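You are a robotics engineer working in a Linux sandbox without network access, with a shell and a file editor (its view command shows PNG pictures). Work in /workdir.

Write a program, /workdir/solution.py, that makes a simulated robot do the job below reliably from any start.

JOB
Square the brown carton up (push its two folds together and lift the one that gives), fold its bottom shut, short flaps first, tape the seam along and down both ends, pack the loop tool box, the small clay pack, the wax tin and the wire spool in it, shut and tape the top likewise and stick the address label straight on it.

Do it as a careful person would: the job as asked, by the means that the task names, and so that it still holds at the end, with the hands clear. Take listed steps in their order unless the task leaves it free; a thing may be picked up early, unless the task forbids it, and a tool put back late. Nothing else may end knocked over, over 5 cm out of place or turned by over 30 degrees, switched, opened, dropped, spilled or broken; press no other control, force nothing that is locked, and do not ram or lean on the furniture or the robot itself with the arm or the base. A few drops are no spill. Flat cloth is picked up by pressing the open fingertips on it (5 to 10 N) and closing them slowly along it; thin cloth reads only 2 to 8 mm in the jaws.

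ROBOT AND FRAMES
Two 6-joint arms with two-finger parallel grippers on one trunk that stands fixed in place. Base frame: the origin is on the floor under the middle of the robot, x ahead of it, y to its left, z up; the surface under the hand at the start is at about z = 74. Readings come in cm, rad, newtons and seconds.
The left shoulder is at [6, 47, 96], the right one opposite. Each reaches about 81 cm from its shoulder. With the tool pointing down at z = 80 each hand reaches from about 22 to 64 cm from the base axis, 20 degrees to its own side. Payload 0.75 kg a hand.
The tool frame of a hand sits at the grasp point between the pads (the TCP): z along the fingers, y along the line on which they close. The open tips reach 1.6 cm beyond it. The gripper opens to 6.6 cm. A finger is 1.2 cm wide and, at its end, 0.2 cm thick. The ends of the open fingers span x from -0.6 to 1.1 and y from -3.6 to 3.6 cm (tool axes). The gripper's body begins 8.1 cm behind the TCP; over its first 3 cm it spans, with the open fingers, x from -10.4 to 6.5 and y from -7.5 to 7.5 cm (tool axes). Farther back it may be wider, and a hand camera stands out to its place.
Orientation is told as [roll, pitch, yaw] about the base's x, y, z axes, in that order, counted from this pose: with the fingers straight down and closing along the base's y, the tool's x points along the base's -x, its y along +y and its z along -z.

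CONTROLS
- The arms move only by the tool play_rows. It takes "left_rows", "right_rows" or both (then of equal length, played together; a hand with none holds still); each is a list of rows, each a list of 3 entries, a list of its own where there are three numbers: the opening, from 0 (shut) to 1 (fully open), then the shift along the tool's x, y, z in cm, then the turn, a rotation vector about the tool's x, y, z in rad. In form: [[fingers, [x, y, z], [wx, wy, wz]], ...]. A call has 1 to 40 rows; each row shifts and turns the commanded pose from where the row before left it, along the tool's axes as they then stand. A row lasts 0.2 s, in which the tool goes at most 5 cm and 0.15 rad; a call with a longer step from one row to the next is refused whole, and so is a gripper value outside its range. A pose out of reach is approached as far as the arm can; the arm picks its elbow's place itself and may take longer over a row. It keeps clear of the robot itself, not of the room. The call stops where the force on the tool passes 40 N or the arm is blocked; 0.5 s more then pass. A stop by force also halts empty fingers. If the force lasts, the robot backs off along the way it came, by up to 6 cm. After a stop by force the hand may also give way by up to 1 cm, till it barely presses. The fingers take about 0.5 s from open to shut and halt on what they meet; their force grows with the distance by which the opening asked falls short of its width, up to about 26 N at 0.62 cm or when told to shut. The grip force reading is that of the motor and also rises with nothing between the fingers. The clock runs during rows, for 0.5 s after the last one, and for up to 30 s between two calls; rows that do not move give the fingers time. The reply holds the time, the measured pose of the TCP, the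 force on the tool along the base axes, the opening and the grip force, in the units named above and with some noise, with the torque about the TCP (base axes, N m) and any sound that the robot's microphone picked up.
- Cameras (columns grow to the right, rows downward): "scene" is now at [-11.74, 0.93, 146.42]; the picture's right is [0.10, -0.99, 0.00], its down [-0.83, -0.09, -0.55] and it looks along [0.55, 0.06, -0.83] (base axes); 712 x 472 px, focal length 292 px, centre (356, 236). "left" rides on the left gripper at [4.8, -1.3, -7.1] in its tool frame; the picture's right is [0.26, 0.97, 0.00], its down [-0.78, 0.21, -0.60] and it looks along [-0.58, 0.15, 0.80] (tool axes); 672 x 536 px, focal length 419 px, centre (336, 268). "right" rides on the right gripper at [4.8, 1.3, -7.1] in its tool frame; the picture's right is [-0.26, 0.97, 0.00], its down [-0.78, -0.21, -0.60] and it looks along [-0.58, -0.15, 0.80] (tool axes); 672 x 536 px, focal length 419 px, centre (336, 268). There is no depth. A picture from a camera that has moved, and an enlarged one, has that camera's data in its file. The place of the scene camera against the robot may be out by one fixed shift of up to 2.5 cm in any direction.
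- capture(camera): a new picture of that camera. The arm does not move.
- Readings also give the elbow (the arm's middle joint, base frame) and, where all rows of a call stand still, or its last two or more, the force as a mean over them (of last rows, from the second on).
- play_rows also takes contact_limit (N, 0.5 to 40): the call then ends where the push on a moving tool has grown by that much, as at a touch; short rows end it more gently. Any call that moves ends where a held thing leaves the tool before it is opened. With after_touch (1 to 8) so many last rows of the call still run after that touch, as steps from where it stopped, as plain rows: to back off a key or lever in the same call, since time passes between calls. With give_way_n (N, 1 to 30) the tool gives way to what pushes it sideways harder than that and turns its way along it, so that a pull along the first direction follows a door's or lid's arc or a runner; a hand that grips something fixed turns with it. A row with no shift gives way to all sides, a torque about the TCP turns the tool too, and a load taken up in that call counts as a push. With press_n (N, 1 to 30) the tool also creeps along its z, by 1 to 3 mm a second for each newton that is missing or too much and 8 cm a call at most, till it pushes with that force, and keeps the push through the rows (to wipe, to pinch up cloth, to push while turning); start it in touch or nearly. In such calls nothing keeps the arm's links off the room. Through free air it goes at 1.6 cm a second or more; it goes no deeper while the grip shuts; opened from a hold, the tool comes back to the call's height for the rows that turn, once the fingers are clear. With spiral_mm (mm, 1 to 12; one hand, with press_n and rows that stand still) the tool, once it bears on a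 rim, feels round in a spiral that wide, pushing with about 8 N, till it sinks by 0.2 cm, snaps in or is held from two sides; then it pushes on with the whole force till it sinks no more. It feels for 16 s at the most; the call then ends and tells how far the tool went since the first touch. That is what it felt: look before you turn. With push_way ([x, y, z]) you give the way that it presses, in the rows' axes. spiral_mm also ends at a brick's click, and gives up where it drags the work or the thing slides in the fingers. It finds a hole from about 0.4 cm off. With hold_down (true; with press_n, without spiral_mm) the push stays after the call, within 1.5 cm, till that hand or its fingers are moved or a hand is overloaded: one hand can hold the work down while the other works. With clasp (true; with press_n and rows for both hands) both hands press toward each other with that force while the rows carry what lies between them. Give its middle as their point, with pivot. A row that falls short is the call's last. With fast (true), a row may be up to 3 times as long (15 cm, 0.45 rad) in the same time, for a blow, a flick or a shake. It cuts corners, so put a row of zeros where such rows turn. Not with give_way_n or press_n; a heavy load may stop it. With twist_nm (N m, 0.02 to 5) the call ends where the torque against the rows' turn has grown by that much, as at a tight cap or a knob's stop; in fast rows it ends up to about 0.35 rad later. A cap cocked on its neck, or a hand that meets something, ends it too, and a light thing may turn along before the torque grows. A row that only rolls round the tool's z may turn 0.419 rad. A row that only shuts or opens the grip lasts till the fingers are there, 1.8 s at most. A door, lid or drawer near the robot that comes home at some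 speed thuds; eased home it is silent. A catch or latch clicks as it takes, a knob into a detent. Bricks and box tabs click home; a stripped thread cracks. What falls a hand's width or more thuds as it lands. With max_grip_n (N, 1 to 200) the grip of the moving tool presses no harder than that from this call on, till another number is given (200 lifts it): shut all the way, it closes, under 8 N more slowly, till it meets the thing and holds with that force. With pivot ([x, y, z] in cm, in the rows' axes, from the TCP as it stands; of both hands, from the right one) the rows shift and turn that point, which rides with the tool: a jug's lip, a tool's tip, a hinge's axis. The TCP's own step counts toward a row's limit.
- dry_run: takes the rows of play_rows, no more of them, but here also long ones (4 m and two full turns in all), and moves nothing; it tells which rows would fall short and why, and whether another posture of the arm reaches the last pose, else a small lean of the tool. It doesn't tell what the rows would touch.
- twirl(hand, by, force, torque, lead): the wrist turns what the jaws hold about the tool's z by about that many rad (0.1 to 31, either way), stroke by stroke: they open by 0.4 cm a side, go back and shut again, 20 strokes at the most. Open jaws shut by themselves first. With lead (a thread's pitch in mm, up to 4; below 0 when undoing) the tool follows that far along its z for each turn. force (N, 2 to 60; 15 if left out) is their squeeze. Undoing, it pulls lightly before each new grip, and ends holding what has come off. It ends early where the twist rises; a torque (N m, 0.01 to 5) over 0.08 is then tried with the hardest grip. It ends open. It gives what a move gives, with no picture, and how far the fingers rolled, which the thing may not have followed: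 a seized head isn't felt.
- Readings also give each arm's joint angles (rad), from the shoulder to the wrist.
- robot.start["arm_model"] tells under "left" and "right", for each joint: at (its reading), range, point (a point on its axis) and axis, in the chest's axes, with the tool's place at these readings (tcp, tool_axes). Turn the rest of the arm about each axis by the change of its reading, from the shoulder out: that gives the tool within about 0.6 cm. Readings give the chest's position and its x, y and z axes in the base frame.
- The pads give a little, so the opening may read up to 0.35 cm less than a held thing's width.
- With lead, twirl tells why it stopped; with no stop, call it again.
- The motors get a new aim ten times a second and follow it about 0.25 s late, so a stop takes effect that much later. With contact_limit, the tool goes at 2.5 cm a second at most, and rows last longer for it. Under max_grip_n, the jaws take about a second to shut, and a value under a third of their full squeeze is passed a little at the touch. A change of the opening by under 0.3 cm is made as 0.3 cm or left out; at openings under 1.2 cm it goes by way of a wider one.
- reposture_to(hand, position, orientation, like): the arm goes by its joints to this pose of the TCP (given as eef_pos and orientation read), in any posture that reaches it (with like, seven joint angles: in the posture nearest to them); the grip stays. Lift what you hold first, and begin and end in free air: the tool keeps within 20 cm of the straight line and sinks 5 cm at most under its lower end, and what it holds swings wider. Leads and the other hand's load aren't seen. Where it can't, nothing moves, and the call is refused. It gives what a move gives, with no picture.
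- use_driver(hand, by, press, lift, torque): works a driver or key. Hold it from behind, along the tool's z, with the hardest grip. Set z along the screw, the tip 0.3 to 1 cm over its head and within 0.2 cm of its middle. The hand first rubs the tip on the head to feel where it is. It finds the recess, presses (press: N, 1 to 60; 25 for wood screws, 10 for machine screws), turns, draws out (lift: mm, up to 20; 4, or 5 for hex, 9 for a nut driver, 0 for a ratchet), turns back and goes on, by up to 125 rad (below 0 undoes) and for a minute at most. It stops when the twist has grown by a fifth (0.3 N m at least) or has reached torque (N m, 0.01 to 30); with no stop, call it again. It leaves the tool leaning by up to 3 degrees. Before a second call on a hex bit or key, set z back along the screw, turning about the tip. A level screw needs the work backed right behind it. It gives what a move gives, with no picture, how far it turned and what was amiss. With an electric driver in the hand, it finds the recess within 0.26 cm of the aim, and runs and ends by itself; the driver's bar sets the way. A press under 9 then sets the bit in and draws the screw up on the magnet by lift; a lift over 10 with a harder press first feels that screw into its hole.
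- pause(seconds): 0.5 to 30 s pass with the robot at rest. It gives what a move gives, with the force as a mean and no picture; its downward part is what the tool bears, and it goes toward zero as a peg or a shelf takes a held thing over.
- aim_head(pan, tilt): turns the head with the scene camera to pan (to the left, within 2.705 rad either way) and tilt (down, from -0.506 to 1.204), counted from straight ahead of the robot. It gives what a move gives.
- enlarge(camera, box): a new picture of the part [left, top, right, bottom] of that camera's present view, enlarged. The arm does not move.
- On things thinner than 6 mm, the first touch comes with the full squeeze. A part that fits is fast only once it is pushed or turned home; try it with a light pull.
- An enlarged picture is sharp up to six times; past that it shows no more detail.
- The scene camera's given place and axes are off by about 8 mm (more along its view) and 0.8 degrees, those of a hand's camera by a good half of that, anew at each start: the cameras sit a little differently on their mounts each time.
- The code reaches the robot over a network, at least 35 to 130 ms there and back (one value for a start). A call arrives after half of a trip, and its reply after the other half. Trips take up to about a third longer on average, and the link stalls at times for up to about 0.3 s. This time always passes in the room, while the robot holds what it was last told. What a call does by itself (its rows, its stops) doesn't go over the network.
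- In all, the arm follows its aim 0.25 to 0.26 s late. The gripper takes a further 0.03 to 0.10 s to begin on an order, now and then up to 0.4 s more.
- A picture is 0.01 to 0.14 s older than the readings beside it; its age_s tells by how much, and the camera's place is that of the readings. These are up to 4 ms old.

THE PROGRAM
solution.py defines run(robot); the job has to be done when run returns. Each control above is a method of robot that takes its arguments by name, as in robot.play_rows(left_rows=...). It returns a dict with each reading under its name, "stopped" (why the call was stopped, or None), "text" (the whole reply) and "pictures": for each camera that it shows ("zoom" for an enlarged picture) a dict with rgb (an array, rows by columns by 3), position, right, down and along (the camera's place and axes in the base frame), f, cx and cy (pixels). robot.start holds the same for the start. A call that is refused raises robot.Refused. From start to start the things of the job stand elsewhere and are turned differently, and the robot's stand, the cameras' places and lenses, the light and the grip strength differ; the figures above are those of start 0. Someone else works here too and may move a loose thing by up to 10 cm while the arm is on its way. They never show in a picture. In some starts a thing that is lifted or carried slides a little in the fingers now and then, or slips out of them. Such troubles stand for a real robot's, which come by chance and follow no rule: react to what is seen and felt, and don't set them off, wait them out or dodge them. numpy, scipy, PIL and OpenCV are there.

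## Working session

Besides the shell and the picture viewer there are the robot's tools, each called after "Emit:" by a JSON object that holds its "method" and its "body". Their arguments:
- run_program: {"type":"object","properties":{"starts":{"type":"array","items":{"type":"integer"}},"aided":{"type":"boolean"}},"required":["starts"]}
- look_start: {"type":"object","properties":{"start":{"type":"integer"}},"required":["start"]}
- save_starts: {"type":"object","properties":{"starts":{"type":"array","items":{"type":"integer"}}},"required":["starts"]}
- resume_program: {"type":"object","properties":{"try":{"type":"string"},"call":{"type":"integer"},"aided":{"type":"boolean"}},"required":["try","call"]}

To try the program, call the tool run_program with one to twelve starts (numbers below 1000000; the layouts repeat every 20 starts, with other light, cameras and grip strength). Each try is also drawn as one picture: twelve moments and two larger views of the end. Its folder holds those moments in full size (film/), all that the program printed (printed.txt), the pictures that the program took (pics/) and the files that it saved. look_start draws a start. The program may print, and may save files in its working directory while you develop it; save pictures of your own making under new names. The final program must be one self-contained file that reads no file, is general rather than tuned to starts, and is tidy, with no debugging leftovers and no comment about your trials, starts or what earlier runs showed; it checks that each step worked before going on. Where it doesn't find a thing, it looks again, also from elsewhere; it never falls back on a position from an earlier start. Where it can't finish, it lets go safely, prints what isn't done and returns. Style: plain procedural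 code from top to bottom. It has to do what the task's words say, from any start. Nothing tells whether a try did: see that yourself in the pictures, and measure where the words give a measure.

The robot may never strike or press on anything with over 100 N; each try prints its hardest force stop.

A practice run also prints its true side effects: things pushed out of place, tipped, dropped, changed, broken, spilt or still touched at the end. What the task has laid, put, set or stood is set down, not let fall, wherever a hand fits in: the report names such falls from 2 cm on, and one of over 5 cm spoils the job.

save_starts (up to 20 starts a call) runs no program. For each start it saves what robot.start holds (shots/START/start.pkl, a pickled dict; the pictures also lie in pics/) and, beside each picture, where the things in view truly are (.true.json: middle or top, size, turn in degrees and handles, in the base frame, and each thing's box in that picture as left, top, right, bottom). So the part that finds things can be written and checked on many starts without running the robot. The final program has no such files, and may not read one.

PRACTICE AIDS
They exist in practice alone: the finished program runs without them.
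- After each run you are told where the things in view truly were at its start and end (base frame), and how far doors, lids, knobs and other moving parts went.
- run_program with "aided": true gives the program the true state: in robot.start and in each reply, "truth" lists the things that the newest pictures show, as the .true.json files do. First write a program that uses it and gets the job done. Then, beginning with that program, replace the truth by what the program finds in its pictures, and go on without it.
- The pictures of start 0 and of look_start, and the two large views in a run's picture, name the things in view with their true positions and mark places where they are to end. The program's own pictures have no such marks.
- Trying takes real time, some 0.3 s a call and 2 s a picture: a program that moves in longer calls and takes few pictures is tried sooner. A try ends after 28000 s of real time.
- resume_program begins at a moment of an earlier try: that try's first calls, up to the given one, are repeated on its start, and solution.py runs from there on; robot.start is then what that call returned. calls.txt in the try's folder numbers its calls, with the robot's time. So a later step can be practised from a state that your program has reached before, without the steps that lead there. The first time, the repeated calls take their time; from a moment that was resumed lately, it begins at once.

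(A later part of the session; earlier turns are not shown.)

```bash
cd /workdir; cat dev/motion.py
```

```text
import re
from contextlib import suppress
from functools import partial
from itertools import product

import cv2
import numpy as np
from scipy.ndimage import map_coordinates
from scipy.optimize import least_squares
from scipy.spatial.transform import Rotation as Rot
from scipy.stats import theilslopes

HANDS = ('left', 'right')
TABLE = 74.0
UP = np.array([0.0, 0.0, 1.0])
DOWN = np.diag([-1.0, 1.0, -1.0])
SHOULDER = {'left': np.array([6.0, 47.0, 96.0]), 'right': np.array([6.0, -47.0, 96.0])}
PARK = {'left': np.array([25.0, 55.0, 110.0]), 'right': np.array([25.0, -55.0, 110.0])}
SIGN = {'left': -1, 'right': 1}
Q_LOW = np.array([-3.054, -1.815, 0.035, -3.054, -1.8326, -3.054])
Q_HIGH = np.array([3.054, 1.2217, 3.1067, 3.054, 2.199, 3.054])
HAND_LENGTH = 19.97
TIP = np.array([0.25, 0.0, 1.56])
STIFFNESS = np.array([140.0, 290.0, 450.0, 65.0, 180.0, 20.0])
SAG = np.radians([0.0, 0.19, 0.075, 0.55, 0.25, 0.0])
FRICTION = np.radians([0.17, 0.35, 0.25, 0.26, 0.22, 0.18])
LOAD_FRICTION = np.radians([0.0, 0.085, 0.06, 0.0, 0.0, 0.0])
S = {}


class Mishap(Exception):
    """Something did not go as planned; the step may be tried again."""


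# ---------------------------------------------------------------- geometry

def first(row):
    return row[0]


def vec(*v):
    return np.array(v, float)


def unit(v):
    return np.asarray(v, float) / np.linalg.norm(v)


def turn(v):
    return Rot.from_rotvec(np.asarray(v, float)).as_matrix()


def rotvec(R):
    return Rot.from_matrix(R).as_rotvec()


def cos_sin(degrees):
    return np.cos(np.radians(degrees)), np.sin(np.radians(degrees))


def rx(degrees):
    c, s = cos_sin(degrees)
    return np.array([[1, 0, 0], [0, c, -s], [0, s, c]])


def ry(degrees):
    c, s = cos_sin(degrees)
    return np.array([[c, 0, s], [0, 1, 0], [-s, 0, c]])


def rz(degrees):
    c, s = cos_sin(degrees)
    return np.array([[c, -s, 0], [s, c, 0], [0, 0, 1]])


def axes(z, x=None, y=None):
    """The rotation with the given z axis whose x (or y) axis is nearest to the given one."""
    z = unit(z)
    if x is None:
        x = np.cross(y, z)
    x = unit(np.asarray(x, float) - z * np.dot(x, z))
    return np.stack([x, np.cross(z, x), z], 1)


# ---------------------------------------------------------------- the arms

def links(hand, q):
    """Joint axes, elbow, wrist and the tool's axes."""
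    s, d = SIGN[hand], np.degrees(q)
    upper = rz(s * d[0]) @ ry(d[1])
    fore = upper @ ry(d[2])
    rolled = fore @ rz(s * d[3])
    R = rolled @ ry(d[4]) @ rz(s * d[5])
    elbow = SHOULDER[hand] + upper @ vec(6, 0, 30)
    hinges = np.array([s * UP, upper[:, 1], upper[:, 1], s * fore[:, 2], rolled[:, 1], s * R[:, 2]])
    return hinges, elbow, elbow + 30 * fore[:, 2], R


def fk(hand, q):
    _, _, wrist, R = links(hand, q)
    return wrist + HAND_LENGTH * R[:, 2], R


def ik(hand, p, R, flip=1):
    """Joint angles for a pose, with the wrist bent to the side given by flip."""
    s = SIGN[hand]
    w = np.asarray(p) - HAND_LENGTH * R[:, 2] - SHOULDER[hand]
    upper, kink = np.hypot(6, 30), np.arctan2(6, 30)
    c = np.clip((w @ w - upper ** 2 - 900) / (60 * upper), -1, 1)
    bend = np.arccos(c)
    q0 = np.arctan2(w[1], w[0])
    q1 = np.arctan2(np.hypot(w[0], w[1]), w[2]) - np.arctan2(30 * np.sin(bend), upper + 30 * c) - kink
    M = (rz(np.degrees(q0)) @ ry(np.degrees(q1 + bend + kink))).T @ R
    return vec(s * q0, q1, bend + kink, s * np.arctan2(flip * M[1, 2], flip * M[0, 2]),
               flip * np.arccos(np.clip(M[2, 2], -1, 1)), s * np.arctan2(flip * M[2, 1], -flip * M[2, 0]))


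def slack(q):
    """How far a posture is from the joints' ends, the stretched arm and the straight wrist."""
    return min((q - Q_LOW).min(), (Q_HIGH - q).min(), q[2] - 0.45, abs(q[4]) - 0.15, 2.0 - q[4])


def ease(hand, path, flip=1):
    """The least slack along a path; below zero also where the wrist would have to spin round."""
    q = np.array([ik(hand, *point[:2], flip) for point in path])
    return min(min(slack(a) for a in q), 1 - np.abs(np.diff(q, axis=0)).max(initial=0))


def leverage(hand, q, point):
    """Rows: the torque in N m at each joint for 1 N at the point."""
    hinges, elbow, wrist, _ = links(hand, q)
    roots = np.array([SHOULDER[hand], SHOULDER[hand], elbow, elbow, wrist, wrist])
    return np.cross(hinges, point - roots) / 100


def weight(hand, q):
    """The torque of the arm's own weight at each joint."""
    _, elbow, wrist, R = links(hand, q)
    parts = ((2, 7.8, 0.35 * SHOULDER[hand] + 0.65 * elbow), (3, 2.9, 0.6 * elbow + 0.4 * wrist),
             (4, 3.9, 0.2 * elbow + 0.8 * wrist), (6, 7.8, wrist + R @ vec(-1, 0, 9)))
    return -sum(load * leverage(hand, q, centre)[:, 2] * (np.arange(6) < last) for last, load, centre in parts)


def note(reply):
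    S['read'].update({key: value for key, value in reply.items() if key != 'pictures'})
    return reply


def read_pose(hand):
    r = S['read']
    return np.array(r[hand + '_eef_pos']), Rot.from_euler('xyz', r[hand + '_orientation']).as_matrix() @ DOWN


def read_joints(hand):
    return np.delete(S['read'][hand + '_joint angles'], 2)


def joints(hand):
    return read_joints(hand) + S[hand]['offset']


def pose(hand):
    return fk(hand, joints(hand))


def tip(hand):
    p, R = pose(hand)
    return p + R @ TIP


def width(hand):
    return S['read'][hand + '_width']


def begin(robot):
    S.clear()
    S.update(read={}, things={}, stance='lying')
    note(robot.start)
    for hand in HANDS:
        S[hand] = dict(offset=np.zeros(6), mount=np.zeros(6), grip=1.0)
        hold(hand, None)
        anchor(robot, hand)
        rest(hand)


def hold(hand, name, least=0):
    """Notes what a hand holds, and the width under which it has been lost."""
    S[hand].update(holds=name, least=least, load=None, contact=TIP)


def rest(hand):
    """Takes the place where the arm stands for its aim."""
    arm = S[hand]
    arm.update(aim=pose(hand), q=joints(hand), way=np.zeros(6), trim=np.zeros(6), push=np.zeros(3), strain=np.zeros(6),
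               goal=(*arm['sent'], arm['grip']))


def command(hand, q):
    """The pose to ask for so that the soft, rubbing joints come to rest at q, bearing their load and pushing as wanted."""
    arm = S[hand]
    p, R = fk(hand, q)
    strain = leverage(hand, q, p + R @ arm['contact']) @ arm['push'] / STIFFNESS
    if arm['load'] is not None:
        strain += arm['load'][0] * leverage(hand, q, p + R @ arm['load'][1])[:, 2] / STIFFNESS
    arm.update(way=np.clip(arm['way'] + (q - arm['q'] + strain - arm['strain']) / 0.004, -1, 1), q=q, strain=strain)
    torque = weight(hand, q)
    lead = arm['way'] * (FRICTION + LOAD_FRICTION * np.abs(torque)) - SAG * torque + strain + arm['trim']
    return fk(hand, q - arm['offset'] + lead)


def rebend(robot, hand, p, R, flip):
    """Goes to a pose high in free air, with the wrist bent to the given side."""
    arm, q = S[hand], ik(hand, p, R, flip) - S[hand]['offset']
    arm['sent'] = fk(hand, q)
    note(robot.reposture_to(hand=hand, position=arm['sent'][0].tolist(), like=np.insert(q, 2, 0).tolist(),
                            orientation=Rot.from_matrix(arm['sent'][1] @ DOWN.T).as_euler('xyz').tolist()))
    rest(hand)


def swing(robot, hand, p, R):
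    """Goes to a pose by the joints, through free air, never below the straight line."""
    arm = S[hand]
    start, goal = arm['q'], ik(hand, p, R, np.sign(arm['q'][4]))
    low, path = arm['aim'][0][2], []
    for t in np.linspace(0, 1, 2 + int(np.abs((goal - start) * vec(2, 2, 1.5, 1, 1, 1)).max() / 0.12))[1:]:
        place, facing = fk(hand, start + (goal - start) * t)
        place[2] = max(place[2], low + (p[2] - low) * t)
        path.append((place, facing))
    arm['trim'] = np.zeros(6)
    play(robot, {hand: path})


def park(robot, *hands):
    for hand in hands:
        if S[hand]['q'][4] < 0:
            rebend(robot, hand, PARK[hand], DOWN, 1)
        swing(robot, hand, PARK[hand], DOWN)


def line(a, b, step=2.0, angle=0.1, count=None):
    w = rotvec(a[1].T @ b[1])
    if count is None:
        count = int(max(1, np.ceil(np.linalg.norm(b[0] - a[0]) / step), np.ceil(np.linalg.norm(w) / angle)))
    return [(a[0] + (b[0] - a[0]) * t, a[1] @ turn(w * t)) for t in np.arange(1, count + 1) / count]


def play(robot, paths, **options):
    """Leads the hands along lists of poses, in step with each other; a pose may carry an opening and a push."""
    hands, goals = tuple(paths) if options else HANDS, []
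    for k in range(max(len(path) for path in paths.values())):
        for hand, path in paths.items():
            arm, point = S[hand], path[min(k, len(path) - 1)]
            arm.update(zip(('aim', 'grip', 'push'), (point[:2], *point[2:])))
            arm['goal'] = (*command(hand, ik(hand, *arm['aim'], np.sign(arm['q'][4]))), float(np.clip(arm['grip'], 0, 1)))
        goals.append({hand: S[hand]['goal'] for hand in hands})
    while goals:
        goals = goals[send(robot, goals, **options):]
        for hand in HANDS:
            if width(hand) < S[hand]['least']:
                lost = S[hand]['holds']
                hold(hand, None)
                raise Mishap(f'the {lost} is not in the {hand} hand')


def send(robot, goals, **options):
    """Plays as many goals as fit into one call and tells how many were reached."""
    trail, reached = {hand: [S[hand]['sent']] for hand in goals[0]}, []
    for k, goal in enumerate(goals):
        pieces = max(len(line(trail[hand][-1], goal[hand], 4.8, 0.145)) for hand in trail)
        reached += [k] * (pieces - 1) + [k + 1]
        for hand in trail:
            trail[hand] += [(p, R, goal[hand][2]) for p, R in line(trail[hand][-1], goal[hand], count=pieces)]
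    rows = {hand + '_rows': [[b[2], (a[1].T @ (b[0] - a[0])).tolist(), rotvec(a[1].T @ b[1]).tolist()]
                             for a, b in zip(poses, poses[1:41])] for hand, poses in trail.items()}
    reply = note(robot.play_rows(**rows, **options))
    why, last = reply['stopped'], min(40, len(reached))
    for hand in trail:
        S[hand]['sent'] = read_pose(hand) if why else trail[hand][last][:2]
    if why:
        row = re.search(r'row (\d+)', why)
        if not (row and 'left the tool' in why):
            raise Mishap(why)
        return min(reached[min(int(row[1]), last) - 1], len(goals) - 1)
    for hand in re.findall(r'(left|right) hand out of reach', reply['text']):
        anchor(robot, hand)
        if hand in trail and np.linalg.norm(S[hand]['sent'][0] - trail[hand][last][0]) > 3.5:
            raise Mishap(f'a pose is out of reach of the {hand} hand')
    return reached[last - 1]


def anchor(robot, hand):
    """Makes the commanded pose known again by sending the arm to where it stands."""
    r, S[hand]['sent'] = S['read'], read_pose(hand)
    try:
        note(robot.reposture_to(hand=hand, position=list(r[hand + '_eef_pos']), orientation=list(r[hand + '_orientation']),
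                                like=list(r[hand + '_joint angles'])))
    except robot.Refused:
        pass


def move(robot, hand, p, R=None, step=2.0):
    play(robot, {hand: line(S[hand]['aim'], (p, S[hand]['aim'][1] if R is None else R), step)})


def shift(robot, hand, d, step=2.0):
    move(robot, hand, S[hand]['aim'][0] + d, step=step)


def grip(robot, hand, opening, rows=2, **options):
    S[hand]['grip'] = opening
    play(robot, {hand: [S[hand]['aim']] * rows}, **options)


def press(robot, hand, push, rows=6):
    """Changes the force with which a hand pushes where it stands."""
    arm = S[hand]
    play(robot, {hand: [(*arm['aim'], arm['grip'], f) for f in np.linspace(arm['push'], push, rows + 1)[1:]]})


def settle(robot, *hands, within=0.15, times=3):
    """Trims the commands till the hands stand at their aims."""
    for _ in range(times):
        off = [h for h in hands if within < np.linalg.norm(pose(h)[0] - S[h]['aim'][0]) < 4]
        if not off:
            break
        for hand in off:
            arm = S[hand]
            error = arm['q'] - joints(hand)
            worth = np.abs(error) > 0.0015
            arm['way'] = np.where(worth, np.sign(error), arm['way'])
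            arm['trim'] = arm['trim'] + error * worth
        play(robot, {hand: [S[hand]['aim']] * 2 for hand in off})
```

```bash
cd /workdir; sed -n 1,470p dev/job.py
```

```text
from vision import *

SIDE = {'left': 1, 'right': -1}
LEFT = vec(0, 1, 0)
ABEAM = rz(8) @ LEFT
AJAR, HOLD, SEAM = 0.12, 18, 22.7
LONG_FLAP = {'left': NEAR, 'right': FAR}
BODY = (((-2.5, 2.5), (-7.5, 7.5), (-11, -7.8)), ((-10.4, -2), (-2.3, 2.3), (-13, -7.5)), ((2, 6.5), (-3, 3), (-11, -7.3)),
        ((-2.5, 2.5), (-3, 3), (-20, -11)))


# ---------------------------------------------------------------- poses and small moves

def lattice(*ranges, spacing=2.5):
    return np.stack(np.meshgrid(*[np.linspace(a, b, 1 + int(np.ceil((b - a) / spacing))) for a, b in ranges]), -1).reshape(-1, 3)


BODY_POINTS = np.vstack([lattice(*part) for part in BODY])


def hull(p, R, opening):
    """Points all over a hand."""
    fingers = [(0.25 + x * (0.85 + 0.05 * k), side * (3.3 * opening + y * (0.3 + 0.2 * k)), 1.56 - k)
               for k in range(0, 9, 2) for x in (-1, 1) for side in (-1, 1) for y in (0, 1)]
    return p + np.vstack([BODY_POINTS, fingers]) @ R.T


def at(point, R, *opening):
    """The pose that puts the fingertips at a point."""
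    return (point - R @ TIP, R, *opening)


def leaning(toward, degrees, x):
    """The tool pointing down, with its wrist leant toward a side."""
    c, s = cos_sin(degrees)
    return axes(-s * np.asarray(toward) - c * UP, x=x)


def through(keys, count=5):
    """Points on the straight lines from key to key."""
    return [point for a, b in zip(keys, keys[1:]) for point in np.linspace(a, b, count + 1)[1:]]


def approach(robot, hand, p, R, opening, by):
    """Comes to a pose from a point a little off it."""
    S[hand]['grip'] = opening
    swing(robot, hand, p + by, R)
    move(robot, hand, p, step=1.5)
    settle(robot, hand)


def withdraw(robot, hand, back, up):
    shift(robot, hand, up * UP - back * S[hand]['aim'][1][:, 2])


def let_go(robot, hand):
    hold(hand, None)
    grip(robot, hand, 0.5, 3)
    withdraw(robot, hand, 7, 1)


def pinch_flap(robot, hand):
    hold(hand, 'flap', 0.1)
    grip(robot, hand, 0, 4)
    DEBUG(None, 'width', hand)
    if width(hand) > 0.75:
        raise Mishap(f'the {hand} hand has more than a flap in it')


# ---------------------------------------------------------------- looking round
# A box is the middle of the carton's upper hinges, the direction along its seam to the left and that across it, away from the robot.

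def look_for(robot, name, find, places):
    """Seeks a thing round each of some places (x, y, radius): from the head, then from a hand held high near by."""
    park(robot, *HANDS)
    for x, y, radius in places:
        if find(close_up(robot, vec(x, y, TABLE + 2), radius + 6), (x, y), radius):
            return
    for x, y, radius in places:
        hand = 'left' if y > -12 else 'right'
        swing(robot, hand, vec(np.clip(x - 18, 24, 40), y + 4 * SIDE[hand], 108), DOWN)
        shot = take(robot, hand)
        park(robot, hand)
        if find(shot, (x, y), radius):
            return
    raise Mishap(f'the {name} was not found')


def box_at(place):
    u = rz(place[YAW]) @ LEFT
    return vec(place[X], place[Y], TABLE + WALL + (FLAP if S['stance'] == 'on flaps' else 0.2)), u, np.cross(u, UP)


def find_carton(shot, shifts, free):
    """Fits the carton, starting at some shifts from where it was, with the named flaps at any angle."""
    fits = [fit_carton(shot, S['carton'] + np.r_[shift, np.zeros(6)], S['stance'], (X, Y, YAW, SKEW, *free)) for shift in shifts]
    state, edges, brown = max(fits, key=lambda fit: fit[1] + 0.3 * fit[2])
    DEBUG(None, 'carton', state, edges, brown, shot)
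    found = edges > 0.4 and brown > 0.5 and np.linalg.norm((state - S['carton'])[:2]) < 20
    if found:
        flare = FLAP * cos_sin(max(28, -state[NEAR], -state[FAR]))[1]
        S['carton'], S['things']['carton'] = state, (*state[:3], WIDTH + 1 + 2 * flare, LENGTH + 1, 0, 17.5)
    return found


def glance_at_carton(robot, *free):
    """Looks for the carton where it was, with the hands as they stand."""
    standing = S['stance'] == 'on flaps'
    return find_carton(close_up(robot, vec(*S['carton'][:2], TABLE + 9 + 6 * standing), 19 + 2 * standing), [(0, 0)], free)


def look_at_carton(robot, *free):
    park(robot, *HANDS)
    if not glance_at_carton(robot, *free):
        look_for(robot, 'carton', lambda shot, *_: find_carton(shot, [(0, 0), *6 * CORNERS], free), [(*S['carton'][:2] + vec(6, 0), 26)])
    return box_at(S['carton'])


def check_carton(robot, *free):
    if not glance_at_carton(robot, *free):
        raise Mishap('the carton is not as it should be')
    return box_at(S['carton'])


# ---------------------------------------------------------------- shutting an end

ALL_FLAPS = (NEAR, FAR, LEFT_END, RIGHT_END)


def on_long_flap(hand, box, along, angle, tilt=None, gap=0):
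    """The pose with the jaws astride a long flap: the near one for the left hand, the far one for the right.

    Angles count inward from upright; with a gap, the inner finger lies on the flap."""
    (c, u, w), k = box, SIDE[hand]
    flap, tool = (np.array(cos_sin(a)) @ [UP, k * w] for a in (angle, angle if tilt is None else tilt))
    R = axes(-np.array(cos_sin(30 if hand == 'left' else 48)) @ [tool, k * u], x=u)
    point = c - k * HALF_WIDTH * w + (0.5 + along * k) * u + (4.5 + 0.3 * gap) * flap
    return at(point - gap / 2 * R[:, 1] * np.sign(k * w @ R[:, 1]), R, gap / 6.6)


def pinch_long_flaps(robot, along, *hands):
    box = box_at(S['carton'])
    for hand in hands:
        p, R, _ = on_long_flap(hand, box, along, S['carton'][LONG_FLAP[hand]])
        approach(robot, hand, p, R, 0.6, -8 * R[:, 2])
        pinch_flap(robot, hand)


def bend_long_flaps(robot, place, along, angle):
    """Pinches both long flaps, carries the carton to a place by them, bends them alike and eases them back."""
    pinch_long_flaps(robot, along, *HANDS)
    start, goal = {hand: S['carton'][LONG_FLAP[hand]] for hand in HANDS}, box_at(place)
    boxes = [box_at(S['carton'][:3] + t * (place - S['carton'][:3])) + np.outer((min(1, 4 * t, 4 - 4 * t), 0, 0), 0.7 * UP)
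             for t in np.linspace(0, 1, 13)[1:]]
    S['carton'][:LEFT_END] = *place, 0, 0.4 * angle, 0.4 * angle
    play(robot, {hand: [on_long_flap(hand, box, along, start[hand]) for box in boxes] for hand in HANDS})
    keys = [(angle, angle, 0)] if angle > -30 else [(-28, -28, 0), (-30, -28, 3.5), (angle, -28, 3.5)]
    play(robot, {hand: [on_long_flap(hand, goal, along, *key) for key in through([(start[hand], start[hand], 0)] + keys, 12)]
                 for hand in HANDS})
    note(robot.pause(seconds=4))
    keys = [keys[-1], (0.45 * angle, 0.45 * angle, keys[-1][2])]
    play(robot, {hand: [on_long_flap(hand, goal, along, *key) for key in through(keys, 8)] for hand in HANDS})


def over_short_hinge(hand, box, inward, height, lean, gap):
    """The pose that puts the inner fingertip at a place measured from the hinge of the hand's short flap."""
    (c, u, w), k = box, SIDE[hand]
    R = leaning(k * u, max(lean, 22 * (hand == 'right')), k * w)
    point = c + k * (HALF_LENGTH - inward) * u + (height - 0.4) * UP - (3.2 if hand == 'left' else 5) * w
    return at(point + gap / 2 * R[:, 1] * np.sign(k * u @ R[:, 1]), R, gap / 6.6)


def nip_short_flap(robot, hand, box):
    """Pushes a short flap in next to the near wall, then nips it against its wall so that it will stay level."""
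    keys = [(-2.4, 5.8, 25, 6.6), (0, 5.9, 25, 6.6), (3.5, 5, 25, 6.6), (5, 2.9, 18, 6.6), (5.1, -0.9, 14, 6.6),
            (4.6, -2.1, 14, 5.8), (3.2, -2.8, 14, 4.2), (1.3, -2.8, 14, 1.35)]
    approach(robot, hand, *over_short_hinge(hand, box, *keys[0]), 6 * UP + SIDE[hand] * box[1])
    for i, j in ((0, 2), (2, 4), (4, 6), (6, 7)):
        play(robot, {hand: [over_short_hinge(hand, box, *key) for key in through(keys[i:j + 1])]})
        DEBUG(robot, f'nip {j}', hand, quiet=j != 6)


def fold_short_flaps(robot):
    """With the long flaps flared and the near one held, folds the right short flap; that hand then holds the carton for the left one."""
    box = look_at_carton(robot, *ALL_FLAPS)
    if S['stance'] == 'on bottom' and S['carton'][[NEAR, FAR]].max() < -8:
        pinch_long_flaps(robot, 4, 'left')
        play(robot, {'left': [on_long_flap('left', box, 4, angle) for angle in np.linspace(S['carton'][NEAR], -32, 6)]})
    else:
        bend_long_flaps(robot, S['station'], 4, -28)
        let_go(robot, 'right')
        box = box_at(S['station'])
    nip_short_flap(robot, 'right', box)
    let_go(robot, 'left')
    park(robot, 'left')
    S['carton'][RIGHT_END] = 150
    box = check_carton(robot)
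    nip_short_flap(robot, 'left', box)
    note(robot.pause(seconds=10))
    keys = [(1.3, -2.8, 14, 1.35), (3, -2, 14, 4.2), (3, 2, 14, 4.6), (1, 9, 14, 4.6)]
    play(robot, {hand: [over_short_hinge(hand, box, *key) for key in through(keys)] for hand in HANDS})
    S['carton'][LEFT_END:] = 85
    look_at_carton(robot, *ALL_FLAPS)
    return S['carton'][LEFT_END:].min() > 76


def press_long_flaps(robot, box):
    """Pushes both half-shut long flaps down at once, so that the carton stays where it is, and no harder than they need."""
    c, u, w = box

    def arc(hand, angle, push):
        k, (cos, sin) = SIDE[hand], cos_sin(angle)
        r = np.interp(angle, [0, 90], [6.2, 5.2])
        point = c - k * (HALF_WIDTH - r * sin + cos) * w + (r * cos + 0.6 * sin) * UP
        return *at(point, leaning(k * ABEAM, 40, -k * ABEAM)), AJAR, push * (k * cos * w - sin * UP)

    for hand in HANDS:
        approach(robot, hand, *arc(hand, 8, 0)[:3], 6 * UP - 3 * SIDE[hand] * w)
    play(robot, {hand: [arc(hand, *key) for key in through([(8, 0), (45, 3), (70, 4.5), (92, 5)], 8)] for hand in HANDS})
    note(robot.pause(seconds=6))
    play(robot, {hand: [arc(hand, *key) for key in through([(92, 5), (60, 0), (30, 0)])] for hand in HANDS})
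    for hand in HANDS:
        withdraw(robot, hand, 5, 4)


def fold_long_flaps(robot):
    """Creases the long flaps till they rest so far shut that one hand can hold both down."""
    box = look_at_carton(robot, NEAR, FAR)
    if S['carton'][[NEAR, FAR]].min() < 14:
        bend_long_flaps(robot, S['station'], 6.5, 50)
        for hand in HANDS:
            let_go(robot, hand)
        box = look_at_carton(robot, NEAR, FAR)
    press_long_flaps(robot, box)
    S['carton'][[NEAR, FAR]] = 52
    look_at_carton(robot, NEAR, FAR)
    return S['carton'][[NEAR, FAR]].min() > 38


# ---------------------------------------------------------------- moving the shut carton

def clasp(hand, place, rolled, slant, askew, gap, push=0, lift=0):
    """The pose of a hand on its end wall, for the carton rolled toward the robot by an angle from standing on its flaps.

    Both right fingertips bear on their wall and turn the carton; the left ones are a pivot."""
    u, k, (cos, sin) = rz(place[2]) @ LEFT, SIDE[hand], cos_sin(rolled)
    opening, side = np.array([(sin, -cos), (cos, sin)]) @ [np.cross(u, UP), UP]
    middle = vec(*place[:2], TABLE + 8.7 * abs(cos) + 7.85 * sin + lift) - (3.7 if slant else 1.1) * opening + 2.8 * side
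    x = -np.array(cos_sin(slant)) @ [opening, side]
    R = leaning(ABEAM, 48, -ABEAM) if hand == 'left' else axes(u - np.radians(askew) * side - 0.1 * x[2] * x, x=x)
    return *at(middle + k * (SEAM / 2 + gap + 0.55 * (k > 0)) * u, R), 1 if k < 0 else AJAR, -k * push * u


def carry_by_ends(robot, angle):
    """Clasps the carton by its ends and takes it to the station, close above the table, rolling it by an angle on the way."""
    start = {'on flaps': 0, 'lying': 90, 'on bottom': 180}[S['stance']]
    place, goal = beyond(S['carton'], 3.9 * (start == 90)), beyond(S['station'], 3 * (start + angle == 90))
    slant, askew = 55 * (start == 0), S['carton'][SKEW] * (-1 if start == 180 else 1)

    def holding(hand, share, *key):
        return clasp(hand, place + share * (goal - place), start + share * angle, slant, askew, *key)

    for hand in HANDS:
        approach(robot, hand, *holding(hand, 0, 2)[:3], 8 * UP + SIDE[hand] * box_at(place)[1])
    for keys, count in (([(0, 2, 0, 0), (0, -0.2, 0, 0), (0, -0.2, 11, 0)], 6),
                        ([(0, -0.2, 11, 0), (0.11, -0.2, 11, 1), (0.5, -0.2, 11, 1), (0.89, -0.2, 11, 1), (1, -0.2, 11, 0)], 7),
                        ([(1, -0.2, 11, 0), (1, 0, 0, 0), (1, 2, 0, 0)], 5)):
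        play(robot, {hand: [holding(hand, *key) for key in through(keys, count)] for hand in HANDS})
        DEBUG(robot, 'clasp', *HANDS, quiet=count != 7)
    play(robot, {hand: line(S[hand]['aim'], (S[hand]['aim'][0] + 8 * UP, S[hand]['aim'][1])) for hand in HANDS})


def bring_to_station(robot, *free):
    box = look_at_carton(robot, *free)
    if (np.abs(S['carton'][:3] - S['station']) > vec(2, 1.3, 3)).any():
        carry_by_ends(robot, 0)
        S['carton'][:3] = S['station']
        box = look_at_carton(robot, *free)
    return box


def find_stance(robot, *guesses):
    """Takes the best fitting of some guesses: the stance, how far beyond the station, and the angle of the flaps."""
    park(robot, *HANDS)
    shot = close_up(robot, vec(*S['station'][:2], TABLE + 9), 24)
    fits = [(*fit_carton(shot, vec(*beyond(S['station'], ahead), 0, *[flaps] * 4), stance, (X, Y, YAW)), stance)
            for stance, ahead, flaps in guesses]
    DEBUG(robot, 'note', 'stances', [100 * (fit[1] + 0.3 * fit[2]) for fit in fits])
    S['carton'], _, _, S['stance'] = max(fits, key=lambda fit: fit[1] + 0.3 * fit[2])
    look_at_carton(robot)


def turn_over(robot):
    """Rolls the carton from its open flaps onto its side, and from there onto its taped bottom."""
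    find_stance(robot, ('on flaps', 0, 90), ('lying', -1, 90), ('on bottom', 0, 0))
    if S['stance'] != 'on bottom':
        carry_by_ends(robot, 90)
    return S['stance'] == 'on bottom'


# ---------------------------------------------------------------- taping
# The hand grips the gun's handle at a slant to the gun's axes.

ROLLER, GUN_LOAD = vec(-18.5, -3.17, -0.7), (3.8, vec(-9.1, 1.4, -2.3))
HANDLE_END, SLANT = vec(-3.2, 0, -1.3), ry(12)


def gun_facing(yaw, pitch, lean):
    c, s = cos_sin(lean)
    return rz(yaw) @ ry(pitch) @ axes([1, 0, 0], x=[0, s, c])


def gun_rising(place, slid=0):
    """The way from the gun lying on its side to the gun held upright; the table bears it till it stands on its nose."""
    path = [gun_pose(place)]
    handle, yaw = path[0][0], place[2]
    for turned, pitch, lean, dx, dy in through([(-90, 90, -90, 0, 0), (-63, 50, -75, 4, -1), (-40, 20, -42, 9, -1)], 10):
        R = gun_facing(yaw + turned, pitch, lean)
        z, p = R[2], handle + rz(yaw - 5) @ vec(dx, dy, 0)
        flat = vec(z[0], z[1], 0) / (np.hypot(z[0], z[1]) + 0.02)
        p[2] = TABLE + 0.2 - min((c - r * flat - 2.7 * np.sign(z[2]) * UP) @ z for c, r in ((ROLLER - 1.5 * UP, 1.9), (ROLL, 5.4)))
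        path.append((p, R))
    return [(p + slid * R[:, 0], R @ SLANT) for p, R in path + [(path[-1][0] + vec(-3, 0, 14), gun_facing(-25, 5, -15))]]


def sight_gun(robot):
    """Brings the right hand over the gun, following it if it has been moved."""
    for _ in range(4):
        known, S['right']['grip'] = S['gun'], 0.8
        swing(robot, 'right', placed(vec(-15.9, -2.6, 17.3), known), rz(known[2]) @ DOWN)
        if not find_gun([take(robot, 'right')], known, 12, [0], known[2] + np.arange(-36, 37, 12)):
            break
        if np.linalg.norm((S['gun'] - known)[:2]) < 1.5:
            return
    raise Mishap('the tape gun is not where it was')


def look_for_gun(robot):
    """Seeks the gun from the head and, since one view may deceive, from the right hand high above it."""
    park(robot, *HANDS)
    head, S['right']['grip'] = close_up(robot, vec(50, -46, TABLE + 3), 31), 1
    for x, y, _ in (spot_roll(head, (50, -46), 22), (58, -28, 0), (42, -40, 0), (45, -62, 0)):
        swing(robot, 'right', vec(np.clip(x - 8, 26, 45), y, 112), DOWN)
        above = take(robot, 'right')
        park(robot, 'right')
        if find_gun([above, head], (x, y), 15):
            return
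    raise Mishap('the tape gun was not found')


def path_merit(path, *ignored):
    """Above zero where the right hand can follow a path clear of the things on the table and of the robot's own deck."""
    points = np.vstack([hull(p, R, 0.8) for p, R in path])
    room = min(clearance(points, others(*ignored)), np.maximum(points[:, 0] - 18, points[:, 2] - 85).min())
    return min(room, 12 * ease('right', path), 2)


def draw_gun_near(robot):
    """Presses on the gun's roll and drags it toward its place, and its handle away from what that lies against."""
    def pressing(lean, facing, share=0, height=0, push=0):
        return *at(top + share * way + height * UP, leaning(near, lean, facing * near)), 0.3, -push * UP

    top = vec(*S['gun'][:2], TABLE + S['things']['roll'][6])
    near = unit((SHOULDER['right'] - top) * vec(1, 1, 0))
    way = (S['gun home'] - S['gun']) * vec(1, 1, 0) + 6 * rz(S['gun'][2])[:, 0]
    style = max(product((0, 20, 40), (1, -1)), key=lambda style: path_merit([pressing(*style, k)[:2] for k in (0, 1)], 'roll', 'handle'))
    DEBUG(robot, 'note', 'draw', *style, way)
    approach(robot, 'right', *pressing(*style, 0, 2)[:3], 16 * UP)
    keys = [(0, 2, 0), (0, -0.3, 0), (0, -0.3, 8), (0.5, -0.3, 8), (1, -0.3, 8), (1, 0, 0), (1, 16, 0)]
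    play(robot, {'right': [pressing(*style, *key) for key in through(keys, 6)]})


def lifting_gun(along, facing, lean):
    """The way down to a point of the gun's handle, and from there up till the gun hangs by it."""
    p, R = gun_pose(S['gun'], S['gun stance'])
    x = np.cross(R[:, 2 if S['gun stance'] > 1 else 1], -UP)
    point, gripping = p + R @ vec(along, 0, -0.5), leaning(x, lean, facing * x)
    point[2] = max(point[2], TABLE + 2.3)
    out = (point - SHOULDER['right'])[:2]
    top = vec(*(SHOULDER['right'][:2] + unit(out) * np.clip(np.linalg.norm(out), 28, 46)), TABLE + 25 + along)
    return [(point + 18 * UP, gripping), (point, gripping), (point + 8 * UP, gripping), (top, axes(-UP, x=facing * x))]


def laying_gun(along, facing, turned):
    """The way on which the hanging gun is lowered onto its plate, nose trailing, and from there clear of it.

    If it was taken on edge, one finger lies under it, and it has to be let go before it lies."""
    def lowered(angle, drawn, up, back=0):
        c, s = cos_sin(angle)
        point = vec(*p[:2], TABLE + up) + (drawn - 19.8) * x + vec(19.8 + along + back, 2.7) @ [(c, s), (-s, c)] @ [x, UP]
        return point, leaning(x, 90 - angle, -facing * y) if on_edge else leaning(x, angle / 2, facing * x)

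    (p, R), on_edge = gun_pose(S['gun home'] + turned * UP), S['gun stance'] > 1
    x, y, _ = R.T
    keys = [(80, 5, 5), (80, 5, 1), (65, 6, 0), (50, 6, 0)]
    keys += [(40, 5, 0), (40, 5, 0, 12 - along)] if on_edge else [(35, 5, 0), (18, 2.5, 0), (0, 0, 0), (0, 0, 14)]
    return [lowered(*key) for key in keys]


def lay_gun(robot):
    hanging, *down, clear = S['laying']
    shift(robot, 'right', max(0, hanging[0][2] - S['right']['aim'][0][2]) * UP)
    swing(robot, 'right', *hanging)
    DEBUG(robot, 'gunfilm')
    for point in down:
        move(robot, 'right', *point, step=1)
        DEBUG(robot, 'lay', 'right')
    hold('right', None)
    grip(robot, 'right', 0.8, 4)
    move(robot, 'right', *clear, step=1)
    shift(robot, 'right', 8 * UP)


def replace_gun(robot):
    """Lifts the gun by its handle, so that it swings down and hangs, and lays it in its place; or first drags it within reach."""
    def merit(along, facing, lean, turned):
        lifting, laying = lifting_gun(along, facing, lean), laying_gun(along, facing, turned)
        return min(path_merit(lifting, 'handle'), path_merit(laying, 'roll', 'handle')) - 0.01 * abs(lean) - 0.015 * abs(turned) + 0.06 * along

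    choices = product((6, 2.5), (1, -1), (-30, -15, 0, 15, 30), (-70, -35, 0, 35, 70))
    along, facing, lean, turned = max(choices, key=lambda choice: merit(*choice))
    DEBUG(robot, 'note', 'replace', along, facing, lean, turned, merit(along, facing, lean, turned))
    if merit(along, facing, lean, turned) < -0.7:
        return draw_gun_near(robot)
    (_, (p, R), *up), S['laying'] = lifting_gun(along, facing, lean), laying_gun(along, facing, turned)
    approach(robot, 'right', p + 4 * UP, R, 0.8, 14 * UP)
    move(robot, 'right', p, step=1)
    hold('right', "gun's handle", 1.5)
    grip(robot, 'right', 0, 4)
    DEBUG(robot, 'gripped', 'right')
    for point in up:
        move(robot, 'right', *point, step=1)
    lay_gun(robot)


def tidy_gun(robot):
    """Sets the gun right if it has fallen or lies astray; done when it lies ready to be taken."""
    look_for_gun(robot)
    off = S['gun'] - S['gun home']
    ready = S['gun stance'] == 0 and np.hypot(*off[:2]) < 12 and abs((off[2] + 180) % 360 - 180) < 20
    if not ready:
        replace_gun(robot)
    return ready


def take_gun(robot):
    sight_gun(robot)
    (p, R), *path, upright = gun_rising(S['gun'])
    approach(robot, 'right', p + 4 * UP, R, 0.8, 8 * UP)
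    move(robot, 'right', p, step=1)
    hold('right', 'tape gun', 1.6)
    S.update(slant=ry(8), slid=0)
    grip(robot, 'right', 0, 4)
    if width('right') > 2.9:
        hold('right', None)
        raise Mishap('the tape gun is not held by its handle')
    play(robot, {'right': path})
    S['right'].update(load=GUN_LOAD, contact=S['slant'].T @ ROLLER)
    move(robot, 'right', *upright)


def lift_gun(robot, box):
    """Raises the gun and takes it back over the carton, where the left arm is not in its way."""
    along, _, height = roller_place(box, 0)
    keys = [(SEAM + 4.2, -4, 22), (SEAM + 5.2, 1, 10), (SEAM + 4.2, 7, 0)] if along > SEAM - 3 and height < 0 else [(along, 7.5, 0)]
    for key in (keys + [(0, 8, 0), (-8, 7, -8)]) * int(along > -6):
        move(robot, 'right', *roller_pose(box, *key)[:2], step=1.5)


def return_gun(robot):
```

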